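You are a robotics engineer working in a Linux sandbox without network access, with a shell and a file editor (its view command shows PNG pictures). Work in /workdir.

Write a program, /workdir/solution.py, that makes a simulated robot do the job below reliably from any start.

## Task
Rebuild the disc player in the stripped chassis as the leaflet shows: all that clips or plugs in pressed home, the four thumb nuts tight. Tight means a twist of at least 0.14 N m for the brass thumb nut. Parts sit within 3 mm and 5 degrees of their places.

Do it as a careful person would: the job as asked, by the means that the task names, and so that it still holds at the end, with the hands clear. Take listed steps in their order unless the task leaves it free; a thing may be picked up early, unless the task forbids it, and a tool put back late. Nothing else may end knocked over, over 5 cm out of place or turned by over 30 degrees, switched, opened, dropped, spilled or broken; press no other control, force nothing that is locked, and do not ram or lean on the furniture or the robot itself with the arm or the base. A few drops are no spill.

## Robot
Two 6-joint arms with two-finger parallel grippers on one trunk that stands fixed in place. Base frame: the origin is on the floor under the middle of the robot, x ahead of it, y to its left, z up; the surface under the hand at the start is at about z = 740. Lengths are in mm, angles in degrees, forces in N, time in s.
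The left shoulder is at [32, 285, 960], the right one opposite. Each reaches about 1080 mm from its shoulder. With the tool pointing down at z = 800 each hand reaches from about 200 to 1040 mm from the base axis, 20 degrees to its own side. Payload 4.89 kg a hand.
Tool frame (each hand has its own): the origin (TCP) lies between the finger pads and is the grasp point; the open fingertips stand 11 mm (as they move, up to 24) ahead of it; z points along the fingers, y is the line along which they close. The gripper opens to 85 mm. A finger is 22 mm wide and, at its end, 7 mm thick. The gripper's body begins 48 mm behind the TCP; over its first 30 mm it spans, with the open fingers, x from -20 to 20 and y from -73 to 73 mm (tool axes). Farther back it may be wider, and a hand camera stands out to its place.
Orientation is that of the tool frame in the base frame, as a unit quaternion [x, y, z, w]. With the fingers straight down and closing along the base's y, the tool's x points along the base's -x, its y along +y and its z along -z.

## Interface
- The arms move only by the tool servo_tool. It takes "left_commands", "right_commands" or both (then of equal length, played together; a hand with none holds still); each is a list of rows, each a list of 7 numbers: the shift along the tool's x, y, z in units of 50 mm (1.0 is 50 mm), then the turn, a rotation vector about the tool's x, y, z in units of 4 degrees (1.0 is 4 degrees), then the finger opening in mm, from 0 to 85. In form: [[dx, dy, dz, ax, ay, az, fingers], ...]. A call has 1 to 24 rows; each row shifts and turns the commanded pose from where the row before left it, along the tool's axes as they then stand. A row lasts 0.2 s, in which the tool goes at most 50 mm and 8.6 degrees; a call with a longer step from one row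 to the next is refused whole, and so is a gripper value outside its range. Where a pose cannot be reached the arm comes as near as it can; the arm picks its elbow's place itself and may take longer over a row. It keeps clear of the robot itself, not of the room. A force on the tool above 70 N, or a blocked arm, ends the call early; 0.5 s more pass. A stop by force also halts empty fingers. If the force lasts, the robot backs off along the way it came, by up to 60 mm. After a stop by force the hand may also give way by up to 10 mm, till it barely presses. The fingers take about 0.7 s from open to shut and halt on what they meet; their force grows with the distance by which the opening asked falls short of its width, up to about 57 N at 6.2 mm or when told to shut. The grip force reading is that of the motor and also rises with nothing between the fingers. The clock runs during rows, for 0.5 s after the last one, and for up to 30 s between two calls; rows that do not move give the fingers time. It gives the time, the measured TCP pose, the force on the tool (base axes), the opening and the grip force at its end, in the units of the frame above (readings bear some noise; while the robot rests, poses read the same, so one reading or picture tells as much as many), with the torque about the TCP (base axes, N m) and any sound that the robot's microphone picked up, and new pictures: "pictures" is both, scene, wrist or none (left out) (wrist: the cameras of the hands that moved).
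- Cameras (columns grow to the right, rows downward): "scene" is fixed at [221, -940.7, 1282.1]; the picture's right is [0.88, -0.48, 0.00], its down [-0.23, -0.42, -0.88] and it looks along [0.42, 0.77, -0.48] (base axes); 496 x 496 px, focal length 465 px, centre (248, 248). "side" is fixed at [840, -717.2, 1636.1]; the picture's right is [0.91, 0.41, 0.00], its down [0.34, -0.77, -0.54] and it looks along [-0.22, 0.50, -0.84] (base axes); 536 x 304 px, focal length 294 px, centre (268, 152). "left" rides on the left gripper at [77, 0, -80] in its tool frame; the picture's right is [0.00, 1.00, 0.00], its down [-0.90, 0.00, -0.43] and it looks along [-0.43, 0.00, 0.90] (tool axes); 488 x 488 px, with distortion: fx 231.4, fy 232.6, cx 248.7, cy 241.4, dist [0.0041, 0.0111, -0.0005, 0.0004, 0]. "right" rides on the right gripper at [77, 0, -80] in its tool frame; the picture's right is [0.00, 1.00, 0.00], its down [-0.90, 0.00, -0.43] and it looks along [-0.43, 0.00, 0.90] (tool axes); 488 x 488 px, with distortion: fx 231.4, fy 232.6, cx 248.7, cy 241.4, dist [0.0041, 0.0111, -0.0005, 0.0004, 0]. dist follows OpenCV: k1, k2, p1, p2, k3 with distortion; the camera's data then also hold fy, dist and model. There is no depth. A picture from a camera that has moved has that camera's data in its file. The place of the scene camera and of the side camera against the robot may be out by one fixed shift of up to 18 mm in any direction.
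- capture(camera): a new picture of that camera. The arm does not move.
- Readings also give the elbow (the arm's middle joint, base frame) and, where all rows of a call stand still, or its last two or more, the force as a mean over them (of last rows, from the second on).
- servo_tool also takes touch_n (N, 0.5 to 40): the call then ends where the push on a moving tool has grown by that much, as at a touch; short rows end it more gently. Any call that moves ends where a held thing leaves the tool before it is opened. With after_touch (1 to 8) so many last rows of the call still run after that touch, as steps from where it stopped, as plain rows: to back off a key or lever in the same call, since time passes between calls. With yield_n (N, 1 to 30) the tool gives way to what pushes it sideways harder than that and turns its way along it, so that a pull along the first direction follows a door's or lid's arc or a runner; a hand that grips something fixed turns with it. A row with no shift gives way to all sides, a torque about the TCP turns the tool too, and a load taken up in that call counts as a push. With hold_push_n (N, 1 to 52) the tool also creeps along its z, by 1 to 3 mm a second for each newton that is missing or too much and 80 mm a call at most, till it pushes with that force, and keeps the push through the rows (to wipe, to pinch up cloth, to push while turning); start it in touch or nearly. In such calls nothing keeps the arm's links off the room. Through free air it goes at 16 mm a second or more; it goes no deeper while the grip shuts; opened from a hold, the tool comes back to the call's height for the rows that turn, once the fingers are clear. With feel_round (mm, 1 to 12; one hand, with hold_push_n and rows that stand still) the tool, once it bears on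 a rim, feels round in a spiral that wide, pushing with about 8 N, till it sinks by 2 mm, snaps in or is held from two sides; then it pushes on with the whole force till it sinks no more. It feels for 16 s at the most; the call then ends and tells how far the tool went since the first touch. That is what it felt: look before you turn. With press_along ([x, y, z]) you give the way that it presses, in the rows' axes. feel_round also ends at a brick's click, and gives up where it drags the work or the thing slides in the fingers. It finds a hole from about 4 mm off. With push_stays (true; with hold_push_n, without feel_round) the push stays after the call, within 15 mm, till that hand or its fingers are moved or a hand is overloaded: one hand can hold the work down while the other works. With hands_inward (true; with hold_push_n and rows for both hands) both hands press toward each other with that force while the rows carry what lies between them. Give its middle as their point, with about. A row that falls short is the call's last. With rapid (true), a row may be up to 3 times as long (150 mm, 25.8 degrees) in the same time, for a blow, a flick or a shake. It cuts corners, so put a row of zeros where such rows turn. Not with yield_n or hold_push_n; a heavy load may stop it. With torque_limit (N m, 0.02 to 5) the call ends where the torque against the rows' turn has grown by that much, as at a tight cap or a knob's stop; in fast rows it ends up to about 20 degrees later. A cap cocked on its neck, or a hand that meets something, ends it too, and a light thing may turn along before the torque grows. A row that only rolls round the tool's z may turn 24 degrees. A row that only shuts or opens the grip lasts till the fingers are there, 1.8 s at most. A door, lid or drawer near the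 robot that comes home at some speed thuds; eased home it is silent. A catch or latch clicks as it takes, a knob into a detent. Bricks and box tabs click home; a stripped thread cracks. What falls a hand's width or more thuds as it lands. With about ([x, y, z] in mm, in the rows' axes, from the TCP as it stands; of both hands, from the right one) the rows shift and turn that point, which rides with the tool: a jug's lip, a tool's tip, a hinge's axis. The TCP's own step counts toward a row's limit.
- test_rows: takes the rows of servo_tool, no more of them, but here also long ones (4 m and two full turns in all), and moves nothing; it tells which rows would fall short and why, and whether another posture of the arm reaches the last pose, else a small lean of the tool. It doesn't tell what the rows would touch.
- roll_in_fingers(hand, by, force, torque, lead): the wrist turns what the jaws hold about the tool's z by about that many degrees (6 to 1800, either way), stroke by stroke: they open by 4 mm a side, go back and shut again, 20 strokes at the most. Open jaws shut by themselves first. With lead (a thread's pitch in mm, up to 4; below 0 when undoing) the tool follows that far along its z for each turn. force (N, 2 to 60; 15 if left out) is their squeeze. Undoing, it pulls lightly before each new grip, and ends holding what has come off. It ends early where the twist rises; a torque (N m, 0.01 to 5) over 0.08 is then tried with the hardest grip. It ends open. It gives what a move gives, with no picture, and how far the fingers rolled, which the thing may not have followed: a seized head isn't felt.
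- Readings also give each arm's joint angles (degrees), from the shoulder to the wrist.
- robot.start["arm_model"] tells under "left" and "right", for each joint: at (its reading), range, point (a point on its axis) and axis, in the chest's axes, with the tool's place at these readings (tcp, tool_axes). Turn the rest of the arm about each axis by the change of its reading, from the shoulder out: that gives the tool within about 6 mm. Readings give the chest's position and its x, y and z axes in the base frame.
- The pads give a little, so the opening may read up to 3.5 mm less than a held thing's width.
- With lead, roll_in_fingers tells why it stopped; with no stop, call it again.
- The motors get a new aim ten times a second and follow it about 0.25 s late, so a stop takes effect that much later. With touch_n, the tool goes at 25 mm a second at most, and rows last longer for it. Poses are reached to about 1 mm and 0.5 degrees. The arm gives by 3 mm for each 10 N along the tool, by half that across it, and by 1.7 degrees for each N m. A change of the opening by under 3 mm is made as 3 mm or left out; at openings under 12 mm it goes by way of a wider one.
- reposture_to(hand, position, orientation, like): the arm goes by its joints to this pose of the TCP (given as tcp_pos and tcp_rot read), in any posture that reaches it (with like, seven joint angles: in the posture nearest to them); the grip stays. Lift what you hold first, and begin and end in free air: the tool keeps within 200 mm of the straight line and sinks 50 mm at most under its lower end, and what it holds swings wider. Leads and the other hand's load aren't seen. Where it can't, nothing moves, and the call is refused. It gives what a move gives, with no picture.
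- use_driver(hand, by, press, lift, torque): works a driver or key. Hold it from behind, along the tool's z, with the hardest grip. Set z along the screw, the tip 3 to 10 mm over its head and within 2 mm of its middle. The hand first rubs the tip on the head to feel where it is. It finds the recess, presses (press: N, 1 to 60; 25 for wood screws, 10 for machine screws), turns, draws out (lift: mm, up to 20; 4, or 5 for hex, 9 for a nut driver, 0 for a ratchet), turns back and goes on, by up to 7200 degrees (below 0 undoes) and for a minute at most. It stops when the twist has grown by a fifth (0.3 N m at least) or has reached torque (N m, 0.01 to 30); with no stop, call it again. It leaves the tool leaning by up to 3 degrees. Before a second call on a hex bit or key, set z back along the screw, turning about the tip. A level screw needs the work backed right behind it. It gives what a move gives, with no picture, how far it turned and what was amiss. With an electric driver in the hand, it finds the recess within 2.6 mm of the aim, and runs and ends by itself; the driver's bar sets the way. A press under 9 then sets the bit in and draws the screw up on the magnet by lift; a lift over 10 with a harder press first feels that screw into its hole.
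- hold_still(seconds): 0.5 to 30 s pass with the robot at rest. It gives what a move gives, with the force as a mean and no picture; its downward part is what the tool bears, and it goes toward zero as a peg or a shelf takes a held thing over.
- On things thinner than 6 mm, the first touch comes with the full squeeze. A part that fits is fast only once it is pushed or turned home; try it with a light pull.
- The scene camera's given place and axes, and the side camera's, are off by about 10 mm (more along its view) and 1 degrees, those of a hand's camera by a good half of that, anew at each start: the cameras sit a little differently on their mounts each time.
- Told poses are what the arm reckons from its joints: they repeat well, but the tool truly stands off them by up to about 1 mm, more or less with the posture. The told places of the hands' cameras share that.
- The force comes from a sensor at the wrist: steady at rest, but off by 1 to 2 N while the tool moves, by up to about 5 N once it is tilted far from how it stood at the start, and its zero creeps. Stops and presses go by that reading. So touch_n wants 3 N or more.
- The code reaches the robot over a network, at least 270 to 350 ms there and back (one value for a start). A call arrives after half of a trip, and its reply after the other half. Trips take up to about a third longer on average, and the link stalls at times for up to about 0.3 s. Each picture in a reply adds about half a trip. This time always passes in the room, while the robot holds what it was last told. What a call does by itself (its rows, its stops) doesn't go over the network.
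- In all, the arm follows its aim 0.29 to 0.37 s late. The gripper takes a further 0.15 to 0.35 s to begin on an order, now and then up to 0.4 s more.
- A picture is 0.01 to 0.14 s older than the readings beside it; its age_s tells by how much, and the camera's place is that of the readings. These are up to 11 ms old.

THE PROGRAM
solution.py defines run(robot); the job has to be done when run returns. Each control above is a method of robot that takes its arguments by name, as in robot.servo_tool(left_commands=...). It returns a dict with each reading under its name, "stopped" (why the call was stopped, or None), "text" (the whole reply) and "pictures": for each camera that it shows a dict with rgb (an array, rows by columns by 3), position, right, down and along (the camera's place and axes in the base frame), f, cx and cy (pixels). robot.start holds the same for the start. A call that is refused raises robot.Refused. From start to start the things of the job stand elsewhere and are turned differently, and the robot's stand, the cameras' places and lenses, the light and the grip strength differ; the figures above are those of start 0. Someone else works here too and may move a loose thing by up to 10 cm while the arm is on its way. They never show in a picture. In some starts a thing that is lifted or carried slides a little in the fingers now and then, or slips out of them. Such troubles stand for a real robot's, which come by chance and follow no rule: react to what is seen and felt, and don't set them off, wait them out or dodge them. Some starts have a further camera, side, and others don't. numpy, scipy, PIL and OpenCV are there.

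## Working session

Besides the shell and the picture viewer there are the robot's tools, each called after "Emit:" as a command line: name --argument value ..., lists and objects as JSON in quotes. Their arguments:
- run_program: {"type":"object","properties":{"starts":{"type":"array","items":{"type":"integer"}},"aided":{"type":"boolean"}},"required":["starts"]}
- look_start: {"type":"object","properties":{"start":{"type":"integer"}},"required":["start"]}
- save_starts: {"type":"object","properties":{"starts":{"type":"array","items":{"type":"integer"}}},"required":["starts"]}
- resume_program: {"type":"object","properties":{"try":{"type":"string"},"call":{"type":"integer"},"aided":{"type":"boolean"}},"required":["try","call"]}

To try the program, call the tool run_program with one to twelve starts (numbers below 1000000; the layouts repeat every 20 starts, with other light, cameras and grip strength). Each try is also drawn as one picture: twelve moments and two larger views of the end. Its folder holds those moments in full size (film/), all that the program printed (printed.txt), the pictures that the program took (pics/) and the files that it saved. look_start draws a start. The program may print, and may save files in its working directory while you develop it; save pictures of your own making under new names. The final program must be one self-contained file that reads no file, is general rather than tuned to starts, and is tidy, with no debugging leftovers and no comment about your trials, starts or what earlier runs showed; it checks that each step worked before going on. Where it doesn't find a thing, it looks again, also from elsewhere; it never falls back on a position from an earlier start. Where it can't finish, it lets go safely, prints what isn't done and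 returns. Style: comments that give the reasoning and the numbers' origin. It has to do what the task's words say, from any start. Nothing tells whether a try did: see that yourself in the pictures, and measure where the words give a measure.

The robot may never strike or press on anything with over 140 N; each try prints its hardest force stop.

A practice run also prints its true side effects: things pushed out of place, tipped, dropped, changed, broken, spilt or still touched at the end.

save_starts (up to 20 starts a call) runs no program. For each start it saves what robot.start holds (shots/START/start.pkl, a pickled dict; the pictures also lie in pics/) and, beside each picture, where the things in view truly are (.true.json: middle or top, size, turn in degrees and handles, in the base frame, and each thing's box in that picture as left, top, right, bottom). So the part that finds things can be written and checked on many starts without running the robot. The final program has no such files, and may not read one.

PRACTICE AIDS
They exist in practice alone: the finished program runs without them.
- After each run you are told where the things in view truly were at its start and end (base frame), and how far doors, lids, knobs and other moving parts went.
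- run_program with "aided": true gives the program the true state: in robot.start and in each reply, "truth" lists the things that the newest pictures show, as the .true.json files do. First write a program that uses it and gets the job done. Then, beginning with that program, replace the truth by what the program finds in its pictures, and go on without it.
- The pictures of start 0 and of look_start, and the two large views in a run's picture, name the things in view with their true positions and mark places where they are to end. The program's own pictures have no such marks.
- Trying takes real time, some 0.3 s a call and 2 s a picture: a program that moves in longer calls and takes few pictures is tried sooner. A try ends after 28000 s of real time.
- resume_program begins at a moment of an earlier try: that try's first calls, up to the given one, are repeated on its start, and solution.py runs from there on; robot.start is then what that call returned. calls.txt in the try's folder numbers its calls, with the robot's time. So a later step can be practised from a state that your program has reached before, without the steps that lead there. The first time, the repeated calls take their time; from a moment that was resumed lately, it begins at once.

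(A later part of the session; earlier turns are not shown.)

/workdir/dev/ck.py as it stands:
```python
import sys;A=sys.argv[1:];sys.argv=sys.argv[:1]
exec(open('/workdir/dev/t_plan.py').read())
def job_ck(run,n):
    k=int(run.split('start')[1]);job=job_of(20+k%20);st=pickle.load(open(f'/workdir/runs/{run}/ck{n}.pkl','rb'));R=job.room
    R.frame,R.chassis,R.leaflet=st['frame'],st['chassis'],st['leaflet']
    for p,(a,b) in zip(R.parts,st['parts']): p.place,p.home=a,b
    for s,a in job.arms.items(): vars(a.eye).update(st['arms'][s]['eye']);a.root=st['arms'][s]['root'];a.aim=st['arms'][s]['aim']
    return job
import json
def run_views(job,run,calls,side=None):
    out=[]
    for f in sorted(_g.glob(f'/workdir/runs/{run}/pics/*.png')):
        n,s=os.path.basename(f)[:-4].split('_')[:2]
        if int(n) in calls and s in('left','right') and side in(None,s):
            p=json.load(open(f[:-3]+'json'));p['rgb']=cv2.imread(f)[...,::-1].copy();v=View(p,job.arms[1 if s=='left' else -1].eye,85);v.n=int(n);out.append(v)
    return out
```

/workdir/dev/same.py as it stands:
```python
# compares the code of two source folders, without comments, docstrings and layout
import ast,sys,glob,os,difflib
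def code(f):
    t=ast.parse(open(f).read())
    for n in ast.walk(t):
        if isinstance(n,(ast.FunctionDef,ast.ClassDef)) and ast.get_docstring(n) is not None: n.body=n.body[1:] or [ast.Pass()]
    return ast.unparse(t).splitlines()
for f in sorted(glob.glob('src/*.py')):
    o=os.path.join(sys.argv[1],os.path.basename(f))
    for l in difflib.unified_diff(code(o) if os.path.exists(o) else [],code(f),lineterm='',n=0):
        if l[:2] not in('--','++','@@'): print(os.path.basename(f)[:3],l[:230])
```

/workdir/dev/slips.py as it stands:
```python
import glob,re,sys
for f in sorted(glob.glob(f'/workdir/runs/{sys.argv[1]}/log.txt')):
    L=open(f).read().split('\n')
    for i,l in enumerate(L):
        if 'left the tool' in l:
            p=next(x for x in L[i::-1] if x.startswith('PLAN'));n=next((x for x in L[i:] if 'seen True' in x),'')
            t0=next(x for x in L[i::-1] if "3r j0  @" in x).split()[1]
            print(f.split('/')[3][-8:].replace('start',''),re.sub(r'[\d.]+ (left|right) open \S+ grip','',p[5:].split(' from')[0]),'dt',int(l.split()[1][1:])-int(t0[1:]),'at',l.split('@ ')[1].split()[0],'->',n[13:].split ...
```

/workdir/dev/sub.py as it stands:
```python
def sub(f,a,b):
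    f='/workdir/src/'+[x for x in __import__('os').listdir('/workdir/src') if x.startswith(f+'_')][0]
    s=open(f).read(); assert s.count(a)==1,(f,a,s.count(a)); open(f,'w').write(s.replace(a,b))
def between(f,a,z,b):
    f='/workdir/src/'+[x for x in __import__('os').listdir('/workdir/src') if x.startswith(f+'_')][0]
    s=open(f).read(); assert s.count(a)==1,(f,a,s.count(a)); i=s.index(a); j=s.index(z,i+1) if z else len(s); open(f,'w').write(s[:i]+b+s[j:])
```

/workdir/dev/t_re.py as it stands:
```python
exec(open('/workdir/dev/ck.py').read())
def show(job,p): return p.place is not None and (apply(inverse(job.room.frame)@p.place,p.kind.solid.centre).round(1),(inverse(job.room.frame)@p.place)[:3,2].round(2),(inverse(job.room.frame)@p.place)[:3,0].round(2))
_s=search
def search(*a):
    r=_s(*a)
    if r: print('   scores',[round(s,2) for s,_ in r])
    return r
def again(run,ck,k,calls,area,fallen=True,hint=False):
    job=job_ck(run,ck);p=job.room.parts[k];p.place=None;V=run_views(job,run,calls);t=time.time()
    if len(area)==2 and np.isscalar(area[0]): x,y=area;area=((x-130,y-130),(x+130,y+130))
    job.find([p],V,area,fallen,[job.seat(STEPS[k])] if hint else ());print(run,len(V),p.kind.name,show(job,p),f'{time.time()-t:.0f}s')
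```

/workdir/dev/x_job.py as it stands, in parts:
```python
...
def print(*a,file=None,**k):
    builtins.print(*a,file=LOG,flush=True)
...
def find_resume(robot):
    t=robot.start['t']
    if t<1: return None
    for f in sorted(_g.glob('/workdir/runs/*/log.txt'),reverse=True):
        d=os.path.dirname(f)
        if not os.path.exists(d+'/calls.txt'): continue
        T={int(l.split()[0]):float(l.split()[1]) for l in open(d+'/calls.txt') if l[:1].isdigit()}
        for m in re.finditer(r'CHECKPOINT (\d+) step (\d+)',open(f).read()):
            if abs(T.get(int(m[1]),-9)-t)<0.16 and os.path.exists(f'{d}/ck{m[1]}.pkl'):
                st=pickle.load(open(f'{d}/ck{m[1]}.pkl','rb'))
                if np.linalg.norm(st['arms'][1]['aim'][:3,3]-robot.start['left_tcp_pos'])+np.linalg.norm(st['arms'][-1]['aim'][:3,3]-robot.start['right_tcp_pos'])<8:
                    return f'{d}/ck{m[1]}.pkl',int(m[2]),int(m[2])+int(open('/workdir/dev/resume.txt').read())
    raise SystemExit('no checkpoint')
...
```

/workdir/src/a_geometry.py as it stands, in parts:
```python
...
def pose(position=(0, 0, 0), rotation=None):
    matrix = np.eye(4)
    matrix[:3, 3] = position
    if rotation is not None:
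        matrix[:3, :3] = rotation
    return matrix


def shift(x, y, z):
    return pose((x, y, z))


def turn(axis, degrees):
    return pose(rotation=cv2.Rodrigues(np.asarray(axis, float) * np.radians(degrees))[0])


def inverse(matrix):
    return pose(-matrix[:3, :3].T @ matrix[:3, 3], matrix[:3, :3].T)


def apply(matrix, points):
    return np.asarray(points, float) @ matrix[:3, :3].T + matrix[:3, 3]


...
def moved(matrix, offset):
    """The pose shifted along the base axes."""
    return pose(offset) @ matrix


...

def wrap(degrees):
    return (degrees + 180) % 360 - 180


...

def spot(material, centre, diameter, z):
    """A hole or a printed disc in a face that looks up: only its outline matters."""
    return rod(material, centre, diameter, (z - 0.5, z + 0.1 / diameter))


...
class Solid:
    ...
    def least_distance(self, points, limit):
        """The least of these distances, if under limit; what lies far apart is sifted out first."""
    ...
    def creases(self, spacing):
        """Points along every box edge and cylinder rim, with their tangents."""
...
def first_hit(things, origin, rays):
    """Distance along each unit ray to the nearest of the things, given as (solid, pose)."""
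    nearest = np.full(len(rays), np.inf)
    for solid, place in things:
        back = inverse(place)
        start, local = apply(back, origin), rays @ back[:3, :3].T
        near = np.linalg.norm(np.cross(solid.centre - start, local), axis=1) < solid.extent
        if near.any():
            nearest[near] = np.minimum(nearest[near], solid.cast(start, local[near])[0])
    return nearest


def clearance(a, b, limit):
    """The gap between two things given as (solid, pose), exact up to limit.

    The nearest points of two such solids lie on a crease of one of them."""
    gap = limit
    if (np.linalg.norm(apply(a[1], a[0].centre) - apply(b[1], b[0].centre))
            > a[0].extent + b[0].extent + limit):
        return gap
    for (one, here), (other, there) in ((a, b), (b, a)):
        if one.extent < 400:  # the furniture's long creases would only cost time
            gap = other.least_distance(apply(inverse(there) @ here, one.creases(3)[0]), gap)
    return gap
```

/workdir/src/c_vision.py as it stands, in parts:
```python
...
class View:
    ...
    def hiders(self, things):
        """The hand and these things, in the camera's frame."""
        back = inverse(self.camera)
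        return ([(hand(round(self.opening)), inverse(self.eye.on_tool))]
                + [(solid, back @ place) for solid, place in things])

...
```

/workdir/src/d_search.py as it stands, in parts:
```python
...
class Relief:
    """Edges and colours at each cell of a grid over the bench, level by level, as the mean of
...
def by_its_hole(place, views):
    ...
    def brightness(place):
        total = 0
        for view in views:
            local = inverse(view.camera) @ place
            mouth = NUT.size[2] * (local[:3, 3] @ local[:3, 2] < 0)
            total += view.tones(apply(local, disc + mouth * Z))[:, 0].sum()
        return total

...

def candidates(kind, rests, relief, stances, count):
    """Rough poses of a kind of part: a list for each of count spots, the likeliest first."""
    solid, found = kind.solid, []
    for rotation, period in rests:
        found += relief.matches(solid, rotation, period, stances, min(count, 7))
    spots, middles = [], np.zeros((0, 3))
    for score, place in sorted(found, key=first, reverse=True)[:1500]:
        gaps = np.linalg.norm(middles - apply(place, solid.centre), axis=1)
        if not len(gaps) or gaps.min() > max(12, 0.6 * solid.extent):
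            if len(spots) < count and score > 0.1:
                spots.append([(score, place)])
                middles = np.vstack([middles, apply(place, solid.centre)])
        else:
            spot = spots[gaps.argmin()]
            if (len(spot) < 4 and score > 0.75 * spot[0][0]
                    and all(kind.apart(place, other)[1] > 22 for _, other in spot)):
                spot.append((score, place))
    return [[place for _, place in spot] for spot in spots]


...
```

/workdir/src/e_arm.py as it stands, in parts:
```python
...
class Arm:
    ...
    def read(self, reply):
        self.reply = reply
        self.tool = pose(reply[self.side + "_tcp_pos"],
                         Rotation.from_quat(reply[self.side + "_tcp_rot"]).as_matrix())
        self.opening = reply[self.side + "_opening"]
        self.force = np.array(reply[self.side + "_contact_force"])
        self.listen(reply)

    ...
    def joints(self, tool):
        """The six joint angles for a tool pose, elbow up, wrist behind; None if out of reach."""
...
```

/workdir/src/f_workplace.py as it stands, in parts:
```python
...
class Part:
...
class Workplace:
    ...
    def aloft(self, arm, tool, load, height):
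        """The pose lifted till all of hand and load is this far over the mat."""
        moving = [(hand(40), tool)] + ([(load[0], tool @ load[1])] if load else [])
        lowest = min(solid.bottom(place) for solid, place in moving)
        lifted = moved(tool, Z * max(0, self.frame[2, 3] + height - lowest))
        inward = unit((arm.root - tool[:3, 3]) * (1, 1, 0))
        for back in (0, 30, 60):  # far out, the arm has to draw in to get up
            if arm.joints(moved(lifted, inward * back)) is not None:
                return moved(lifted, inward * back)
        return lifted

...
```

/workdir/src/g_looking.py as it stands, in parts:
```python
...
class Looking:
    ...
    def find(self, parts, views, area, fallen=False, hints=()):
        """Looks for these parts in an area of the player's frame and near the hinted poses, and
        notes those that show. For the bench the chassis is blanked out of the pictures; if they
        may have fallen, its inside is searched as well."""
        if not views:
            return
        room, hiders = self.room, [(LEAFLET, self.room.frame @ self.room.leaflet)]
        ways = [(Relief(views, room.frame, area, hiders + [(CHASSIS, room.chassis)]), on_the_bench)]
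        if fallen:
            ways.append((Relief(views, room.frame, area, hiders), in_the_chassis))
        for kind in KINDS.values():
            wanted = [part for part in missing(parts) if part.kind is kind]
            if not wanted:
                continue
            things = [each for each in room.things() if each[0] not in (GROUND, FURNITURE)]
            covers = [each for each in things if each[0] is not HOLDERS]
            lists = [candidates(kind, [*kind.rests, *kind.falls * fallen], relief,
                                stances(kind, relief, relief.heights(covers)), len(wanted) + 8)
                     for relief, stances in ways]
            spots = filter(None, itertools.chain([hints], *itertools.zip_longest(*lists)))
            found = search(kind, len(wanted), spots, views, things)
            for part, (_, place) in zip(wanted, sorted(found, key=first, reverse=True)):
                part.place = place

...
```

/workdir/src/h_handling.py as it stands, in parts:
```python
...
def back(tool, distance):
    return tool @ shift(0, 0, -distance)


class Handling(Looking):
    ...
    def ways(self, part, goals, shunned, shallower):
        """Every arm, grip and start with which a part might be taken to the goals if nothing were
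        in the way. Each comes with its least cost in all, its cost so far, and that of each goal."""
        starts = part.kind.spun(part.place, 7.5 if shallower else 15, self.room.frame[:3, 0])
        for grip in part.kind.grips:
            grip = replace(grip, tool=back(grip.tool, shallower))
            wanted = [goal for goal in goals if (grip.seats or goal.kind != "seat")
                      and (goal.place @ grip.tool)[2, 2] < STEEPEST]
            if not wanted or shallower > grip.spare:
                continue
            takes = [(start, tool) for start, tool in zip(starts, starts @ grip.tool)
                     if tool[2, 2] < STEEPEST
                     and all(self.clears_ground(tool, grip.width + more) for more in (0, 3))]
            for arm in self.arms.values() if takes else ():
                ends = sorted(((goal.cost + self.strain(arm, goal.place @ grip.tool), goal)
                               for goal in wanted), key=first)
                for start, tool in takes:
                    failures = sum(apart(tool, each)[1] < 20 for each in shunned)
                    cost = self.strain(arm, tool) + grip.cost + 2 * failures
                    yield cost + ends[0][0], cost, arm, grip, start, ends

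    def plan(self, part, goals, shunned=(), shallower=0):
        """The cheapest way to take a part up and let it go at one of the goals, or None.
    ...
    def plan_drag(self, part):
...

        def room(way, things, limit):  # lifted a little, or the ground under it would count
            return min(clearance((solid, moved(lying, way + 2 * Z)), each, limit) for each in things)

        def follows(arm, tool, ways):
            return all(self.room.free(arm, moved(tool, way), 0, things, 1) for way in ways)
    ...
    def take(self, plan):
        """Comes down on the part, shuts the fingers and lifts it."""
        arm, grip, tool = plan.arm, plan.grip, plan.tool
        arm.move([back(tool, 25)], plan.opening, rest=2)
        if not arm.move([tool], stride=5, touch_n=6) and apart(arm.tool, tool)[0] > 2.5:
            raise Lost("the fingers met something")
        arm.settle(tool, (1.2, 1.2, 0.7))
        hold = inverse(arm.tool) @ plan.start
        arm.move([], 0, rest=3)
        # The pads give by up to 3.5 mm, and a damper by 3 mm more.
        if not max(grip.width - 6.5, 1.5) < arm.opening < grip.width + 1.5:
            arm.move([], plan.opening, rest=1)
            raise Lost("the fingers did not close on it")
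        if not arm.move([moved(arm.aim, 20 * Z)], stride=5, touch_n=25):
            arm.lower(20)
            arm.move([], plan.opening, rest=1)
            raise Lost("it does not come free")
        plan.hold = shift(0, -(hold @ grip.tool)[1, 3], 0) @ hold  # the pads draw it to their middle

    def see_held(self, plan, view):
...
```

```bash
cd /workdir && cat > /tmp/t4.py <<'E'
exec(open('/workdir/dev/sub.py').read())
sub('h','''        """Every arm, grip and start with which a part might be taken to the goals if nothing were
        in the way. Each comes with its least cost in all, its cost so far, and that of each goal."""
''','''        """Every arm, grip and start with which a part might be taken to the goals if nothing were
        in the way, as (least cost in all, cost of taking, arm, grip, start, goals with costs)."""
''')
sub('h','''        def room(way, things, limit):  # lifted a little, or the ground under it would count
            return min(clearance((solid, moved(lying, way + 2 * Z)), each, limit) for each in things)
''','''        def room(way, things, limit):
            lifted = solid, moved(lying, way + 2 * Z)  # or the ground under it would count
            return min(clearance(lifted, thing, limit) for thing in things)
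''')
sub('h','''        plan.hold = shift(0, -(hold @ grip.tool)[1, 3], 0) @ hold  # the pads draw it to their middle
''','''        plan.hold = shift(0, -(hold @ grip.tool)[1, 3], 0) @ hold  # the pads have centred it
''')
E
python3 /tmp/t4.py; cat dev/all.py dev/rec.py; python3 dev/same.py data/src_v6 | grep -v "^[ab]" | cut -c1-170 | grep "^[cde]"
```

```text
import glob as _g, pickle, time, os, sys
for _f in sorted(_g.glob('/workdir/src/*.py')): exec(compile(open(_f).read(),_f,'exec'),globals())
np.set_printoptions(precision=2,suppress=True,linewidth=170)
def gname(plan):
    for d in(0,0.7,1.5,3):
        for k,g in enumerate(plan.part.kind.grips):
            if np.allclose(back(g.tool,d),plan.grip.tool) and g.width==plan.grip.width: return str(k//2)+(f'-{d}' if d else '')
exec(open('/workdir/dev/all.py').read())
def recording(n):
    D=pickle.load(open(f'/workdir/data/s{n}.pkl','rb'));E={};V={'left':[],'right':[]}
    for tag,h,p,g,T in D['log']:
        if h not in E: E[h]=Eye(inverse(T)@told_place(p))
        v=View(p,E[h],g);v.tag=tag;v.T=T;V[h].append(v)
    f=f'/workdir/data/cal{n}.pkl'
    if os.path.exists(f):
        c=pickle.load(open(f,'rb'));D['frame']=c['frame']
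        for h in E: E[h].mount=c[h];find_cast(E[h],V[h],D['frame'])
    return D,E,V
def overlay(v,items,k=1.,gain=1.4,crop=None,size=None):
    """items: (solid, world pose[, things])"""
    P=[]
    for it in items:
        e=v.edges(it[0],it[1],it[2] if len(it)>2 else (),2) if it[1] is not None else Edges(v,it[0],inverse(v.eye.on_tool),[],2,1)
        if len(e): P.append(e.pixels)
    P=np.vstack(P) if P else np.zeros((0,2))
    lo,hi=np.array([0,0]),np.array([488,488])
    if crop and len(P): lo=np.maximum(P.min(0)-crop,0).astype(int);hi=np.minimum(P.max(0)+crop,487).astype(int)
    if size: k=size/(hi-lo).max()
    im=cv2.resize(np.ascontiguousarray(v.rgb[lo[1]:hi[1],lo[0]:hi[0],::-1]),None,fx=k,fy=k,interpolation=cv2.INTER_CUBIC);im=(255*(im/255.)**(1/gain)).astype(np.uint8)
    for p in (P-lo+.5)*k-.5: cv2.circle(im,tuple(np.rint(p*8).astype(int).tolist()),5,(255,0,255),-1,cv2.LINE_AA,3)
    return np.ascontiguousarray(im[::-1,::-1])
def pack(ims,out='/workdir/view/a.png',W=1800):
    x=y=h=0;pos=[]
    for im in ims:
        if x+im.shape[1]>W: x=0;y+=h+4;h=0
        pos.append((x,y));x+=im.shape[1]+4;h=max(h,im.shape[0])
    o=np.zeros((y+h,max(x+im.shape[1] for im,(x,y) in zip(ims,pos)),3),np.uint8)
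    for im,(x,y) in zip(ims,pos): o[y:y+im.shape[0],x:x+im.shape[1]]=im
    cv2.imwrite(out,o)
def label(im,t): cv2.putText(im,str(t),(3,13),0,0.45,(0,0,0),3);cv2.putText(im,str(t),(3,13),0,0.45,(0,255,255),1);return im
c_v -        self.brightness = np.percentile(np.log(self.rgb[len(self.rgb) // 3::4, ::4] + 4.0).mean(2), 62)
c_v +        below_fingers = self.rgb[len(self.rgb) // 3::4, ::4]
c_v +        self.brightness = np.percentile(np.log(below_fingers + 4.0).mean(2), 62)
c_v -        pixels = np.dstack(np.meshgrid(*(np.arange(0.0, n, self.COARSE) for n in self.rgb.shape[1::-1])))
c_v +        rows, columns = (np.arange(0.0, count, self.COARSE) for count in self.rgb.shape[:2])
c_v +        pixels = np.dstack(np.meshgrid(columns, rows))
c_v -        return np.log(self.colours(self.project(points)) + 4) @ mix - np.float32([self.brightness, *self.eye.cast])
c_v +        mat = np.float32([self.brightness, *self.eye.cast])
c_v +        return np.log(self.colours(self.project(points)) + 4) @ mix - mat
c_v -        worth = peak * self.strength[:, 1:-1] / (1 + ((where - expected[:, None]) / width) ** 2) ** 2
c_v +        miss = (where - expected[:, None]) / width
c_v +        worth = peak * self.strength[:, 1:-1] / (1 + miss ** 2) ** 2
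c_v +
c_v +def worth_of(sets, slopes, step):
c_v +    weights = [edges.nearest(slope @ step, 1.2)[1] for edges, slope in zip(sets, slopes)]
c_v +    return np.concatenate(weights).mean()
c_v -        sets = [edges for edges in (view.edges(solid, place, things, reach) for view in views) if len(edges)]
c_v +        sets = list(filter(len, (view.edges(solid, place, things, reach) for view in views)))
c_v -        step = refine_step(sets, slopes, -total, width) if width else best_step(sets, slopes, -total)
c_v +        if width:
c_v +            step = refine_step(sets, slopes, -total, width)
c_v +        else:
c_v +            step = best_step(sets, slopes, -total)
c_v -    return (place, np.concatenate([edges.nearest(each @ step, 1.2)[1] for edges, each in zip(sets, slopes)]).mean())
c_v +    return (place, worth_of(sets, slopes, step))
c_v -    eye.mount = max(tries, key=lambda each: each[0])[1]
c_v +    _, eye.mount = max(tries, key=first)
c_v -                seen.append((view.edges(CHASSIS, frame, (), reach), inverse(view.camera) @ frame, 1))
c_v +                place = inverse(view.camera) @ frame
c_v +                seen.append((view.edges(CHASSIS, frame, (), reach), place, 1))
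c_v +                    by_camera = -edges.slope @ adjoint(inverse(place))
c_v -                    slopes.append(np.c_[-edges.slope @ adjoint(inverse(place)), moves * edges.slope] @ freedom)
c_v +                    slopes.append(np.c_[by_camera, moves * edges.slope] @ freedom)
c_v -    return (frame, np.concatenate([edges.nearest(each @ step, 1.2)[1] for edges, each in zip(sets, slopes)]).mean())
c_v +    return (frame, worth_of(sets, slopes, step))
c_v +def fit_chassis(place, views, reaches, parts=()):
c_v +    for reach in reaches:
c_v +        place, worth = fit(CHASSIS, place, views, leeway(LEVEL, (4, 4, 0.3), (0.01, 0.01, 1)), [(solid, place @ each) for solid, each in parts], reach)
c_v +    return (place, worth)
c_v +
c_v -    tries = []
c_v +    tries, freedom = ([], leeway(LEVEL, (5, 7, 2), (0.1, 1, 0.5)))
c_v -            place, worth = fit(SHEET, place, views, leeway(LEVEL, (5, 7, 2), (0.1, 1, 0.5)), [(CHASSIS, frame)], reach)
c_v -        tries.append((worth, place))
c_v +            place, worth = fit(SHEET, place, views, freedom, [(CHASSIS, frame)], reach)
c_v +        tries.append((place, worth))
c_v -    return max(tries, key=lambda each: each[0])
c_v +    return max(tries, key=second)
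d_s -    aims = solid.centre + (solid.size + 2 * margin) * np.random.default_rng(0).uniform(-0.5, 0.5, (count, 3))
d_s +    shares = np.random.default_rng(0).uniform(-0.5, 0.5, (count, 3))
d_s +    aims = solid.centre + (solid.size + 2 * margin) * shares
d_s -            found.setdefault(name, []).extend(tone_match(view.tones(seen[shown & (material == name)]), name))
d_s -        beside = beside[view.shows(1000.0 * beside, [each for each in hiders if each[0] is not GROUND])]
d_s +            tones = view.tones(seen[shown & (material == name)])
d_s +            found.setdefault(name, []).extend(tone_match(tones, name))
d_s +        standing = [each for each in hiders if each[0] is not GROUND]
d_s +        beside = beside[view.shows(1000.0 * beside, standing)]
d_s -            around.extend(tone_match(view.tones(beside), max(found, key=lambda name: len(found[name]))))
d_s +            commonest = max(found, key=lambda name: len(found[name]))
d_s +            around.extend(tone_match(view.tones(beside), commonest))
d_s +    BARRED = -15000
d_s -                scale, foot = (eye[2] / max(eye[2] - level * self.LEVEL, 1), (eye[:2] - self.corner) / self.cell)
d_s +                scale = eye[2] / max(eye[2] - level * self.LEVEL, 1)
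d_s +                foot = (eye[:2] - self.corner) / self.cell
d_s -            self.cache[level] = (total[..., :2] / (total[..., 5:] + 0.5), median, count[0, ..., 0] > 0)
d_s +            edge = total[..., :2] / (total[..., 5:] + 0.5)
d_s +            self.cache[level] = (edge, median, count[0, ..., 0] > 0)
d_s +    def tally(self, mask, cells, wanted):
d_s +        score = np.where(mask, 0, self.BARRED).astype(np.int16)
d_s +        (width, height), (rows, columns) = (self.size, mask.shape)
d_s +        for (i, j, level), what in zip(cells.astype(int).tolist(), wanted):
d_s +            if -columns < i < width and -rows < j < height:
d_s +                source = self.layer(level, what)[max(j, 0):j + rows, max(i, 0):i + columns]
d_s +                score[max(-j, 0):, max(-i, 0):][:source.shape[0], :source.shape[1]] += source
d_s +        return score
d_s +
d_s -        rest = rest @ pose(-solid.centre)
d_s +        rest, found = (rest @ pose(-solid.centre), [])
d_s -        steps = int(np.radians(period) * np.linalg.norm(spots[:, :2], axis=1).max() / self.cell / 1.3)
d_s -        (width, height), found = (self.size, [])
d_s +        arc = np.radians(period) * np.linalg.norm(spots[:, :2], axis=1).max()
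d_s +        yaws = np.linspace(0, period, max(int(arc / self.cell / 1.3), 1), endpoint=False)
d_s -            for yaw in np.linspace(0, period, max(steps, 1), endpoint=False) if rows else ():
d_s +            for yaw in yaws if rows else ():
d_s -                cells = np.rint(apply(turned, spots) / (self.cell, self.cell, self.LEVEL)) + (left, top, 0)
d_s -                sides = np.rint(np.arctan2(tangents @ turned[1, :3], tangents @ turned[0, :3]) / np.pi * self.SIDES)
d_s -                score = np.where(mask[top:top + rows, left:left + columns], 0, -15000).astype(np.int16)
d_s -                for (i, j, level), what in zip(cells.astype(int).tolist(), (sides % self.SIDES).tolist() + materials):
d_s -                    if -columns < i < width and -rows < j < height:
d_s -                        source = self.layer(level, what)[max(j, 0):j + rows, max(i, 0):i + columns]
d_s -                        score[max(-j, 0):, max(-i, 0):][:source.shape[0], :source.shape[1]] += source
d_s +                cells = np.rint(apply(turned, spots) / (self.cell, self.cell, self.LEVEL))
d_s +                headings = np.arctan2(tangents @ turned[1, :3], tangents @ turned[0, :3])
d_s +                sides = np.rint(headings / np.pi * self.SIDES) % self.SIDES
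d_s +                score = self.tally(mask[top:top + rows, left:left + columns], cells + (left, top, 0), sides.tolist() + materials)
d_s -                    found.append((best / 100 / len(points), self.frame @ shift(*self.cells[top + j, left + i], 0) @ turned @ rest))
d_s -                    cv2.circle(score, (i, j), int(12 / self.cell), -15000, -1)
d_s +                    place = self.frame @ shift(*self.cells[top + j, left + i], 0) @ turned @ rest
d_s +                    found.append((best / 100 / len(points), place))
d_s +                    cv2.circle(score, (i, j), int(12 / self.cell), self.BARRED, -1)
d_s -    spots = apply(place, solid.centre + solid.size * np.random.default_rng(0).uniform(-0.4, 0.4, (24, 3)))
d_s -    ranked = []
d_s +    shares = np.random.default_rng(0).uniform(-0.4, 0.4, (24, 3))
d_s +    spots, ranked = (apply(place, solid.centre + solid.size * shares), [])
d_s -        score, place = max((score, place), examine(kind, place @ twist(freedom @ step), views, things), key=first)
d_s +        start = place @ twist(freedom @ step)
d_s +        score, place = max((score, place), examine(kind, start, views, things), key=first)
d_s -    disc = [apply(turn(Z, degrees), radius * X) for radius in (0.8, 1.8) for degrees in range(0, 360, 45)]
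d_s +    disc = [radius * turn(Z, phase)[:3, 0] for radius in (0.8, 1.8) for phase in range(0, 360, 45)]
d_s -    stances = [(LEVEL, base, np.isinf(heights)) for base in kind.bases]
d_s +    bare = np.isinf(heights)
d_s +    stances = [(LEVEL, base, bare) for base in kind.bases]
d_s -        stances.append((turn(np.cross(Z, np.eye(3)[axis]), (2 * end - 1) * degrees), -MAT_THICKNESS, np.isinf(heights) & (outward > -4) & (outward < min(kind.solid.e
d_s +        astride = (outward > -4) & (outward < min(kind.solid.extent, 30) + 2)
d_s +        lean = turn(np.cross(Z, np.eye(3)[axis]), (2 * end - 1) * degrees)
d_s +        stances.append((lean, -MAT_THICKNESS, bare & astride))
d_s -    found.sort(key=lambda each: -each[0])
d_s -    for score, place in found[:1500]:
d_s +    for score, place in sorted(found, key=first, reverse=True)[:1500]:
d_s -            found.append((score, by_its_buttons(place, views, things) if kind.solid is PANEL else place))
d_s +            if kind.solid is PANEL:
d_s +                place = by_its_buttons(place, views, things)
d_s +            found.append((score, place))
d_s -    relief = Relief(views, shift(0, 0, BENCH + MAT_THICKNESS), ((320, -440), (1000, 440)), [], cell=4)
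d_s +    within_reach = ((320, -440), (1000, 440))
d_s +    relief = Relief(views, shift(0, 0, BENCH + MAT_THICKNESS), within_reach, [], cell=4)
d_s -    tries = [relief.matches(CHASSIS, turn(Z, yaw), 0, anywhere, 1)[0] for yaw in np.arange(-12, 13, 1.5)]
d_s -    place = max(tries, key=first)[1]
d_s -    for reach in (10, 6):
d_s -        place, worth = fit(CHASSIS, place, views, leeway(LEVEL, (4, 4, 0.3), (0.01, 0.01, 1)), reach=reach)
d_s -    return (place, worth)
d_s +    _, place = max((relief.matches(CHASSIS, turn(Z, yaw), 0, anywhere, 1)[0] for yaw in np.arange(-12, 13, 1.5)), key=first)
d_s +    return fit_chassis(place, views, (10, 6))
e_a -        self.snaps += any((line.startswith('heard') and 'snap' in line for line in reply['text'].splitlines()))
e_a +        self.snaps += bool(re.search('^heard.*snap', reply['text'], re.MULTILINE))
e_a -        return found if within.all() and 25 < found[4] < 155 else None
e_a +        supple = 25 < found[4] < 155
e_a +        return found if within.all() and supple else None
e_a -        spans = [(upper, (0, a, 150), (0, a, self.UPPER), 62), (fore, (0, b, 0), (0, b, self.FORE), 48), (fore, (0, self.sign * 10, 0), (0, a, 0), 62), (fore, (0, se
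e_a +        cap = (0, self.sign * 14, self.FORE)
e_a +        spans = [(upper, (0, a, 150), (0, a, self.UPPER), 62), (fore, (0, b, 0), (0, b, self.FORE), 48), (fore, (0, self.sign * 10, 0), (0, a, 0), 62), (fore, cap - 
e_a -            step = step_of(inverse(last) @ goal)
e_a -            count = max(1, int(np.ceil(max(np.linalg.norm(step[:3]) / stride, np.linalg.norm(step[3:]) / 8.3))))
e_a -            start = last
e_a +            start, step = (last, step_of(inverse(last) @ goal))
e_a +            count = max(1, int(np.ceil(np.divide(apart(last, goal), (stride, 8.3)).max())))
e_a -            self.read(self.robot.servo_tool(**{self.side + '_commands': [row for row, _ in now]}, pictures='wrist' if look and (not rows) else 'none', **options))
e_a +            commands = {self.side + '_commands': [row for row, _ in now]}
e_a +            pictures = 'wrist' if look and (not rows) else 'none'
e_a +            self.read(self.robot.servo_tool(**commands, pictures=pictures, **options))
e_a -            self.move([pose(self.aim[:3, 3] + 0.6 * miss, (turn(Z, 0.6 * degrees) @ self.aim)[:3, :3])])
e_a +            turned = turn(Z, 0.6 * degrees) @ self.aim
e_a +            self.move([pose(self.aim[:3, 3] + 0.6 * miss, turned[:3, :3])])
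```

```bash
cd /workdir && sed -i "s#_g.glob('/workdir/src/\*.py')#_g.glob('/workdir/'+os.environ.get('SRC','src')+'/*.py')#" dev/all.py && cat > dev/lint.py <<'E'
# undefined and unused names in the built program
import ast,builtins,glob,symtable,re
src='\n'.join(open(f).read() for f in sorted(glob.glob('/workdir/src/*.py')))
top=symtable.symtable(src,'s','exec');G={s.get_name() for s in top.get_symbols() if s.is_assigned() or s.is_imported() or s.is_namespace()}|set(dir(builtins))
def walk(t):
    for s in t.get_symbols():
        if s.is_global() and s.is_referenced() and s.get_name() not in G: print('undefined',t.get_name(),s.get_name())
        if t.get_type()=='function' and s.is_local() and s.get_name() in G and s.get_name() not in dir(builtins) and s.get_name() in {n.name for n in ast.parse(src).body if hasattr(n,'name')}: print('shadows',t.get_name(),s.get_name())
    for c in t.get_children(): walk(c)
walk(top)
T=ast.parse(src)
for f in ast.walk(T):
    if isinstance(f,ast.FunctionDef):
        st={n.id for n in ast.walk(f) if isinstance(n,ast.Name) and isinstance(n.ctx,ast.Store)}|{a.arg for a in f.args.args};ld={n.id for n in ast.walk(f) if isinstance(n,ast.Name) and isinstance(n.ctx,ast.Load)}
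        if st-ld-{'_','self'}: print('unused',f.name,st-ld-{'_','self'})
        if len(re.findall(r'\b'+f.name+r'\b',src))<2 and f.name[0]!='_': print('never called',f.name)
defs={n.name for n in ast.walk(T) if isinstance(n,ast.FunctionDef)}|{n.attr for n in ast.walk(T) if isinstance(n,ast.Attribute) and isinstance(n.ctx,ast.Store)}|{n.id for n in ast.walk(T) if isinstance(n,ast.Name) and isinstance(n.ctx,ast.Store)}
for n in ast.walk(T):
    if isinstance(n,ast.Attribute) and isinstance(n.value,ast.Name) and n.value.id in('self','arm','plan','part','kind','room','view','solid','grip','goal') and n.attr not in defs: print('attr?',n.value.id,n.attr)
for i,l in enumerate(src.split('\n')):
    if len(l)>100 or l!=l.rstrip(): print('layout',l)
E
python3 dev/lint.py; (SRC=data/src_v6 python3 dev/t_plan.py 20 23 25 27 31 34 38 > /tmp/old.txt &  python3 dev/t_plan.py 20 23 25 27 31 34 38 > /tmp/new.txt; wait); cat /tmp/new.txt | cut -c1-260; diff <(cut -d' ' -f1,3- /tmp/old.txt) <(cut -d' ' -f1,3- /tmp/new.txt) && echo same; cut -d' ' -f2 /tmp/old.txt | tr '\n' ' '
```

```text
shadows first_hit back
shadows clearance gap
shadows hiders back
shadows candidates spot
shadows search spot
shadows aloft back
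shadows look_from spot
shadows resting_places spot
shadows put_back spot
shadows recover spot
never called wrap
unused in_the_chassis {'kind', 'relief'}
never called run
0 12s  tune:r1h3.9>r0s3.7 damp:l8m7.6>l7m2.4>l0s1.0 disp:r2m6.9>r1s3.0
3 11s  tune:r1h3.5>r0s2.0 damp:l15m8.7>l7m2.8>l0s1.0 disp:r1s3.0
5 11s  tune:r1h3.2>r0s2.0 disp:r2m7.0>r1s3.0
7 10s  fuse:l8m4.3>l0s2.3 tune:r1h3.4>r0s2.0 disp:r2m7.3>r1s3.0
11 14s  damp:l8m7.5>l7m3.0>l0s0.9 damp:l6m9.1>l7m2.6>l0s1.0 disp:r1s4.1
14 11s  swit:l2m1.3>l0s2.5 tune:r1h3.4>r0s2.0
18 11s  tune:r1h3.3>r0s2.0 damp:l11m8.1>l7m2.8>l0s1.0 disp:r1s3.9
same
12s 11s 11s 10s 14s 10s 10s 
```

```bash
cd /workdir && cat > /tmp/t5.py <<'E'
exec(open('/workdir/dev/sub.py').read())
import re
between('a','def wrap(','# -----','')
sub('a','def spot(','def disc(')
f='/workdir/src/b_models.py';s=open(f).read();open(f,'w').write(s.replace('spot(','disc('))
sub('d','    disc = [radius','    bore = [radius');sub('d','disc + mouth','bore + mouth')
sub('a','''        back = inverse(place)
        start, local = apply(back, origin), rays @ back[:3, :3].T
''','''        start, local = apply(inverse(place), origin), rays @ place[:3, :3]
''')
between('a','''    gap = limit
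''',None,'''    if (np.linalg.norm(apply(a[1], a[0].centre) - apply(b[1], b[0].centre))
            > a[0].extent + b[0].extent + limit):
        return limit
    for (one, here), (other, there) in ((a, b), (b, a)):
        if one.extent < 400:  # the furniture's long creases would only cost time
            limit = other.least_distance(apply(inverse(there) @ here, one.creases(3)[0]), limit)
    return limit
''')
sub('c','''        back = inverse(self.camera)
''','''        from_base = inverse(self.camera)
''');sub('c','(solid, back @ place)','(solid, from_base @ place)')
E
python3 /tmp/t5.py; python3 dev/lint.py; grep -ln "wrap(" dev/*.py; python3 dev/slips.py '0[23]*' | cut -c1-170
```

```text
shadows aloft back
unused in_the_chassis {'relief', 'kind'}
never called run
dev/t_f2.py
_40 thumb nut  0 -> seat dt 4 at [-29.8,-301.2,118.4] -> [-154.5,-421.0,-1.8] z[0.0,0.0,1.0]
_45 thumb nut  0 -> seat dt 2 at [29.8,-433.9,52.9] -> [39.6,-344.8,7.0] z[-0.0,0.0,1.0]
_46 fuse  2-1.5 -> mat dt 9 at [113.7,255.7,39.9] -> [87.8,257.9,2.7] z[-0.0,0.0,1.0]
_52 thumb nut  0 -> seat dt 3 at [-152.8,-421.4,108.9] -> [-151.1,-422.1,-1.6] z[-0.0,-0.0,1.0]
_52 front panel  0 -> seat dt 3 at [139.5,9.5,137.1] -> [96.3,37.7,49.1] z[-0.2,-0.0,1.0]
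_52 front panel  0 -> seat dt 3 at [145.7,39.6,137.4] -> 
_53 drive  5 -> seat dt 4 at [-20.5,258.6,121.4] -> [-31.0,285.2,15.1] z[0.0,0.0,1.0]
_53 thumb nut  0 -> seat dt 2 at [-163.9,-440.4,40.9] -> [-168.3,-454.8,1.7] z[-0.3,-1.0,0.0]
_60 display  2 -> mat dt 7 at [8.8,-386.6,96.2] -> [7.2,-390.4,4.6] z[0.5,0.9,0.0]
_61 thumb nut  0 -> seat dt 5 at [76.8,-200.6,109.7] -> [83.8,-239.5,6.5] z[0.0,0.0,1.0]
_62 tuner  0 -> seat dt 5 at [28.3,-182.6,134.7] -> [65.3,-214.3,5.8] z[0.3,-1.0,0.0]
_70 fuse  0 -> seat dt 7 at [-6.2,156.3,107.8] -> 
_78 thumb nut  0 -> seat dt 6 at [18.2,-233.4,112.2] -> [16.6,-275.7,6.4] z[0.0,0.0,1.0]
_68 mains board  1 -> seat dt 4 at [92.0,262.6,114.3] -> [105.1,289.5,13.2] z[-0.0,-0.0,1.0]
_68 fuse  2 -> seat dt 6 at [41.0,173.9,109.0] -> [61.1,228.0,3.0] z[-0.0,-0.0,1.0]
_68 thumb nut  0 -> seat dt 2 at [63.4,-401.8,53.2] -> [62.8,-402.0,6.3] z[0.0,-0.0,1.0]
_68 thumb nut  0 -> seat dt 2 at [62.4,-401.6,49.4] -> [62.3,-402.2,6.3] z[0.0,-0.0,1.0]
_71 display  1 -> seat dt 6 at [165.4,-334.9,178.1] -> [213.1,-367.9,3.7] z[-0.3,1.0,0.0]
_76 tuner  2 -> mat dt 3 at [80.4,-278.8,44.1] -> [81.7,-286.9,5.8] z[-0.0,1.0,-0.0]
_76 tuner  0 -> seat dt 2 at [82.3,-312.3,74.6] -> [88.9,-312.4,18.1] z[0.0,0.0,1.0]
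_85 tuner  0 -> seat dt 5 at [28.8,-180.1,134.3] -> [61.8,-207.8,8.6] z[0.0,-0.0,1.0]
_98 decoder board  1 -> seat dt 4 at [-67.8,-243.6,117.4] -> [-73.2,-256.9,13.7] z[-0.0,-0.0,1.0]
105 tuner  0 -> seat dt 4 at [65.0,-262.3,133.0] -> [83.5,-295.7,7.6] z[0.0,1.0,-0.1]
105 clamp bridge  8 -> seat dt 7 at [7.2,7.7,111.9] -> [2.5,-23.6,41.0] z[-0.0,-0.0,1.0]
107 display  1 -> seat dt 5 at [10.5,-347.0,152.3] -> [-6.7,-408.0,5.6] z[0.5,0.9,-0.0]
110 decoder board  6 -> seat dt 0 at [-27.8,-257.6,117.4] -> [-46.8,-265.8,13.9] z[0.0,0.0,1.0]
110 thumb nut  0 -> seat dt 2 at [-132.5,-431.7,41.3] -> [-123.7,-431.4,0.3] z[-0.4,-0.1,0.9]
110 display  2 -> mat dt 7 at [-72.0,-280.4,108.5] -> [-39.5,-283.8,4.8] z[-0.3,1.0,-0.0]
111 thumb nut  0 -> seat dt 4 at [23.4,-385.3,109.5] -> [110.3,-258.3,6.3] z[-0.0,-0.0,1.0]
111 display  1 -> seat dt 8 at [51.0,-203.6,174.6] -> [220.0,-234.1,3.6] z[0.3,0.9,-0.0]
114 mains board  1 -> seat dt 13 at [12.0,138.5,113.9] -> [25.0,137.6,43.4] z[0.0,-0.5,0.9]
115 front panel  0 -> seat dt 2 at [157.5,39.9,74.5] -> [157.0,39.9,23.1] z[-0.0,0.0,1.0]
118 thumb nut  3 -> mat dt 4 at [34.0,-466.7,101.7] -> [43.4,-435.0,9.7] z[0.0,1.0,0.0]
125 decoder board  6 -> seat dt 2 at [-30.3,-262.1,56.2] -> [-36.2,-261.8,13.6] z[0.0,-0.0,1.0]
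```

```bash
cd /workdir && cat > /tmp/t6.py <<'E'
exec(open('/workdir/dev/sub.py').read())
sub('f','''        for back in (0, 30, 60):  # far out, the arm has to draw in to get up
            if arm.joints(moved(lifted, inward * back)) is not None:
                return moved(lifted, inward * back)
''','''        for distance in (0, 30, 60):  # far out, the arm has to draw in to get up
            if arm.joints(moved(lifted, inward * distance)) is not None:
                return moved(lifted, inward * distance)
''')
E
python3 /tmp/t6.py; cp -r src data/src_v7; cat > /tmp/a.py <<'E'
exec(open('/workdir/dev/t_re.py').read())
again('038_start114',47,1,range(77,81),(12,138))
def in_the_chassis(kind, relief, heights):
    return [(turn(a,d),FLOOR,np.isfinite(heights)) for a in(X,Y) for d in(-30,-15,15,30)]
again('038_start114',47,1,range(77,81),(12,138))
def in_the_chassis(kind, relief, heights):
    return [(turn(a,d),b,np.isfinite(heights)) for a in(X,Y) for d in(-30,-15,15,30) for b in DECKS[:2]]
again('038_start114',47,1,range(77,81),(12,138))
E
python3 /tmp/a.py
```

```text
038_start114 4 mains board False 2s
   scores [np.float64(0.39)]
038_start114 4 mains board (array([ 24.9, 137.2,  43.6]), array([ 0.04, -0.5 ,  0.87]), array([ 1.  ,  0.08, -0.  ])) 3s
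   scores [np.float64(0.39)]
038_start114 4 mains board (array([ 24.9, 137.2,  43.6]), array([ 0.04, -0.5 ,  0.87]), array([ 1.  ,  0.08, -0.  ])) 4s
```

```bash
cd /workdir && cat > /tmp/t7.py <<'E'
exec(open('/workdir/dev/sub.py').read())
sub('d','''def candidates(''','''def askew(kind, relief, heights):
    """The stances of a part that has come down with one end on something; a round one rolls off."""
    leans = itertools.product((X, Y), (-45, -30, -15, 15, 30, 45)) if kind.spin is None else ()
    return [(turn(axis, degrees), base, mask) for axis, degrees in leans
            for base, mask in ((0, np.isinf(heights)), (FLOOR, np.isfinite(heights)))]


def candidates(''')
between('g','''        notes those that show.''','''            wanted = [part for part in missing''','''        notes those that show. For the bench the chassis is blanked out of the pictures; if they
        may have fallen, its inside is searched as well, and last of all what lies askew."""
        if not views:
            return
        room, hiders = self.room, [(LEAFLET, self.room.frame @ self.room.leaflet)]
        outside = Relief(views, room.frame, area, hiders + [(CHASSIS, room.chassis)])
        rounds = [[(outside, on_the_bench)]]
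        if fallen:
            whole = Relief(views, room.frame, area, hiders)
            rounds = [[(outside, on_the_bench), (whole, in_the_chassis)], [(whole, askew)]]
        for kind, ways in itertools.product(KINDS.values(), rounds):
''')
E
python3 /tmp/t7.py; cat > /tmp/a.py <<'E'
exec(open('/workdir/dev/t_re.py').read())
# false finds: a phantom part of each kind
run='038_start114'
for calls,area in ((range(77,81),((-118,8),(142,268))),(range(82,93),AREAS[1]),(range(95,105),AREAS[-1])):
  for name in KINDS:
    if KINDS[name].spin is not None: continue
    job=job_ck(run,47);V=run_views(job,run,calls);P=job.room.parts
    P[1].place=None;job.find([P[1]],run_views(job,run,range(77,81)),((-118,8),(142,268)),True) if 0 else None
    P[1].place=job.room.frame@pose((24.9,137.2,43.6),np.c_[[1,.08,0],np.cross([.04,-.5,.87],[1,.08,0]),[.04,-.5,.87]])@pose(-MAINS.centre)
    p=Part(KINDS[name]);t=time.time();job.find([p],V,area,True);print(calls,name,show(job,p),f'{time.time()-t:.0f}s',flush=True)
E
python3 /tmp/a.py
```

```text
range(77, 81) front panel False 24s
range(77, 81) drive False 14s
range(77, 81) decoder board False 5s
range(77, 81) mains board False 6s
   scores [np.float64(0.55)]
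range(77, 81) display (array([  2. , 176.5,  32.8]), array([ 0.13, -0.07,  0.99]), array([-0.02,  1.  ,  0.08])) 3s
   scores [np.float64(0.32)]
range(77, 81) clamp bridge (array([-14.3, 170.1,  19.7]), array([-0.23,  0.09,  0.97]), array([ 0.  ,  1.  , -0.09])) 7s
   scores [np.float64(0.35), np.float64(0.48)]
range(77, 81) cooler (array([-54.3, 154. ,  26.3]), array([ 0.1 , -0.32, -0.94]), array([0.99, 0.03, 0.1 ])) 22s
   scores [np.float64(0.35)]
range(77, 81) switch (array([-69.5, 234.5,  25.1]), array([0.99, 0.11, 0.01]), array([ 0.06, -0.44, -0.9 ])) 22s
   scores [np.float64(0.37)]
range(77, 81) tuner (array([97.4, 25.6, 31.5]), array([-0.03,  0.02,  1.  ]), array([-0.01, -1.  ,  0.02])) 4s
   scores [np.float64(0.41)]
range(82, 93) front panel (array([-222.2,  237.4,  141.6]), array([0.7 , 0.01, 0.71]), array([ 0.03,  1.  , -0.04])) 23s
   scores [np.float64(0.33)]
range(82, 93) drive (array([-101. ,  259.1,   86. ]), array([-0.14, -0.73,  0.67]), array([ 0.34, -0.67, -0.66])) 24s
range(82, 93) decoder board False 13s
range(82, 93) mains board False 12s
   scores [np.float64(0.5)]
range(82, 93) display (array([  2.9, 174.5,  33.5]), array([-0.01, -0.15,  0.99]), array([-0.  ,  0.99,  0.15])) 8s
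   scores [np.float64(0.3), np.float64(0.29)]
range(82, 93) clamp bridge (array([-145. ,  295.6,   53.8]), array([0.85, 0.01, 0.53]), array([-0.44,  0.56,  0.7 ])) 28s
   scores [np.float64(0.52)]
range(82, 93) cooler (array([-68.2, 156. ,  26.6]), array([-0.  ,  0.05, -1.  ]), array([-0.02, -1.  , -0.05])) 4s
   scores [np.float64(0.29), np.float64(0.32)]
range(82, 93) switch (array([-142. ,  281.4,   42.2]), array([0.95, 0.11, 0.29]), array([-0.17,  0.97,  0.18])) 22s
   scores [np.float64(0.29), np.float64(0.3)]
range(82, 93) tuner (array([-70.6, 158.7,  21.5]), array([ 0.45, -0.89, -0.03]), array([ 0.86,  0.44, -0.24])) 16s
   scores [np.float64(0.35)]
range(95, 105) front panel (array([ -24.8, -175. ,   35.5]), array([-0.01, -0.  ,  1.  ]), array([-0., -1., -0.])) 12s
range(95, 105) drive False 16s
range(95, 105) decoder board False 25s
range(95, 105) mains board False 12s
   scores [np.float64(0.48)]
range(95, 105) display (array([ -39.5, -503.4,    7. ]), array([ 0.81,  0.5 , -0.3 ]), array([0.22, 0.21, 0.95])) 5s
   scores [np.float64(0.32)]
range(95, 105) clamp bridge (array([  26.7, -167.4,   12.9]), array([ 0.04, -0.57,  0.82]), array([0.01, 0.82, 0.57])) 9s
   scores [np.float64(0.58)]
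range(95, 105) cooler (array([  21.1, -169.3,   24.3]), array([ 0.  ,  0.33, -0.94]), array([ 0.  , -0.94, -0.33])) 7s
   scores [np.float64(0.4)]
range(95, 105) switch (array([  10.3, -175. ,   35.6]), array([-0.03, -0.22,  0.98]), array([0.01, 0.98, 0.22])) 17s
   scores [np.float64(0.43)]
range(95, 105) tuner (array([  95.6, -152.1,   31.8]), array([ 0.14,  0.04, -0.99]), array([ 0.  , -1.  , -0.04])) 6s
```

```bash
cd /workdir && SRC=data/src_v6 python3 /tmp/a.py | sed 's/np.float64//g;s/array//g' | cut -c1-130
```

```text
range(77, 81) front panel False 10s
range(77, 81) drive False 3s
range(77, 81) decoder board False 1s
range(77, 81) mains board False 1s
   scores [(0.55)]
range(77, 81) display (([  2. , 176.5,  32.8]), ([ 0.13, -0.07,  0.99]), ([-0.02,  1.  ,  0.08])) 3s
   scores [(0.32)]
range(77, 81) clamp bridge (([-14.3, 170.1,  19.7]), ([-0.23,  0.09,  0.97]), ([ 0.  ,  1.  , -0.09])) 7s
   scores [(0.35), (0.48)]
range(77, 81) cooler (([-54.3, 154. ,  26.3]), ([ 0.1 , -0.32, -0.94]), ([0.99, 0.03, 0.1 ])) 21s
   scores [(0.35)]
range(77, 81) switch (([-69.5, 234.5,  25.1]), ([0.99, 0.11, 0.01]), ([ 0.06, -0.44, -0.9 ])) 22s
   scores [(0.37)]
range(77, 81) tuner (([97.4, 25.6, 31.5]), ([-0.03,  0.02,  1.  ]), ([-0.01, -1.  ,  0.02])) 4s
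range(82, 93) front panel False 6s
range(82, 93) drive False 9s
range(82, 93) decoder board False 4s
range(82, 93) mains board False 4s
   scores [(0.5)]
range(82, 93) display (([  2.9, 174.5,  33.5]), ([-0.01, -0.15,  0.99]), ([-0.  ,  0.99,  0.15])) 9s
range(82, 93) clamp bridge False 15s
   scores [(0.52)]
range(82, 93) cooler (([-68.2, 156. ,  26.6]), ([-0.  ,  0.05, -1.  ]), ([-0.02, -1.  , -0.05])) 4s
   scores [(0.29), (0.32)]
range(82, 93) switch (([-142. ,  281.4,   42.2]), ([0.95, 0.11, 0.29]), ([-0.17,  0.97,  0.18])) 23s
   scores [(0.29), (0.3)]
range(82, 93) tuner (([-70.6, 158.7,  21.5]), ([ 0.45, -0.89, -0.03]), ([ 0.86,  0.44, -0.24])) 16s
   scores [(0.35)]
range(95, 105) front panel (([ -24.8, -175. ,   35.5]), ([-0.01, -0.  ,  1.  ]), ([-0., -1., -0.])) 12s
range(95, 105) drive False 5s
range(95, 105) decoder board False 8s
range(95, 105) mains board False 3s
   scores [(0.48)]
range(95, 105) display (([ -39.5, -503.4,    7. ]), ([ 0.81,  0.5 , -0.3 ]), ([0.22, 0.21, 0.95])) 6s
   scores [(0.32)]
range(95, 105) clamp bridge (([  26.7, -167.4,   12.9]), ([ 0.04, -0.57,  0.82]), ([0.01, 0.82, 0.57])) 9s
   scores [(0.58)]
range(95, 105) cooler (([  21.1, -169.3,   24.3]), ([ 0.  ,  0.33, -0.94]), ([ 0.  , -0.94, -0.33])) 7s
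   scores [(0.4)]
range(95, 105) switch (([  10.3, -175. ,   35.6]), ([-0.03, -0.22,  0.98]), ([0.01, 0.98, 0.22])) 18s
   scores [(0.43)]
range(95, 105) tuner (([  95.6, -152.1,   31.8]), ([ 0.14,  0.04, -0.99]), ([ 0.  , -1.  , -0.04])) 7s
```

```bash
cd /workdir && cat runs/038_start114/pics/077_left.json | tr -d ' \n' | cut -c1-600; echo; sed -n '1,3p;55,66p' runs/038_start114/calls.txt | cut -c1-200; grep -c look_round runs/0[23]*/log.txt | grep -v ":0" | sed 's#runs/##;s#/log.txt##' | tr '\n' ' '; du -sh runs; df -h /workdir | tail -1
```

```text
{"position":[566.6,178.2,941.8],"right":[-0.004,1.0,-0.0004],"down":[0.9721,0.0039,0.2347],"along":[0.2347,0.0005,-0.9721],"f":231.4,"cx":248.7,"cy":241.4,"fy":232.6,"dist":[0.0041,0.0111,-0.0005,0.0004,0],"model":"radial","age_s":0.04}

1 2.2 s servo_tool
2 4.7 s servo_tool
3 10.1 s servo_tool
55 179.9 s servo_tool
56 184.7 s servo_tool
57 186.4 s servo_tool
58 190.2 s servo_tool
59 191.9 s servo_tool
60 194.1 s servo_tool
61 196.0 s servo_tool
62 201.9 s servo_tool
63 204.9 s servo_tool
64 208.1 s servo_tool
65 211.0 s servo_tool
66 213.1 s servo_tool
021_start40:1 021_start43:4 021_start45:1 021_start46:10 021_start47:7 028_start48:1 028_start49:5 028_start52:7 028_start53:2 028_start55:1 028_start58:3 028_start59:1 032_start56:1 033_start60:1 033_start61:1 033_start62:2 033_start63:1 033_start66:3 033_start67:1 033_start70:1 033_start78:1 034_start68:15 034_start71:1 034_start74:13 034_start75:8 034_start76:7 034_start77:1 034_start84:2 034_start85:5 034_start87:10 034_start98:2 036_start103:1 036_start104:1 036_start105:4 036_start107:1 036_start108:2 036_start109:1 036_start110:4 036_start111:3 036_start113:1 037_start108:1 038_start114:9 038_start115:2 038_start116:2 038_start118:1 038_start123:1 038_start125:1 9.2G	runs
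/dev/vda        252G   12G   71G  14% /
```

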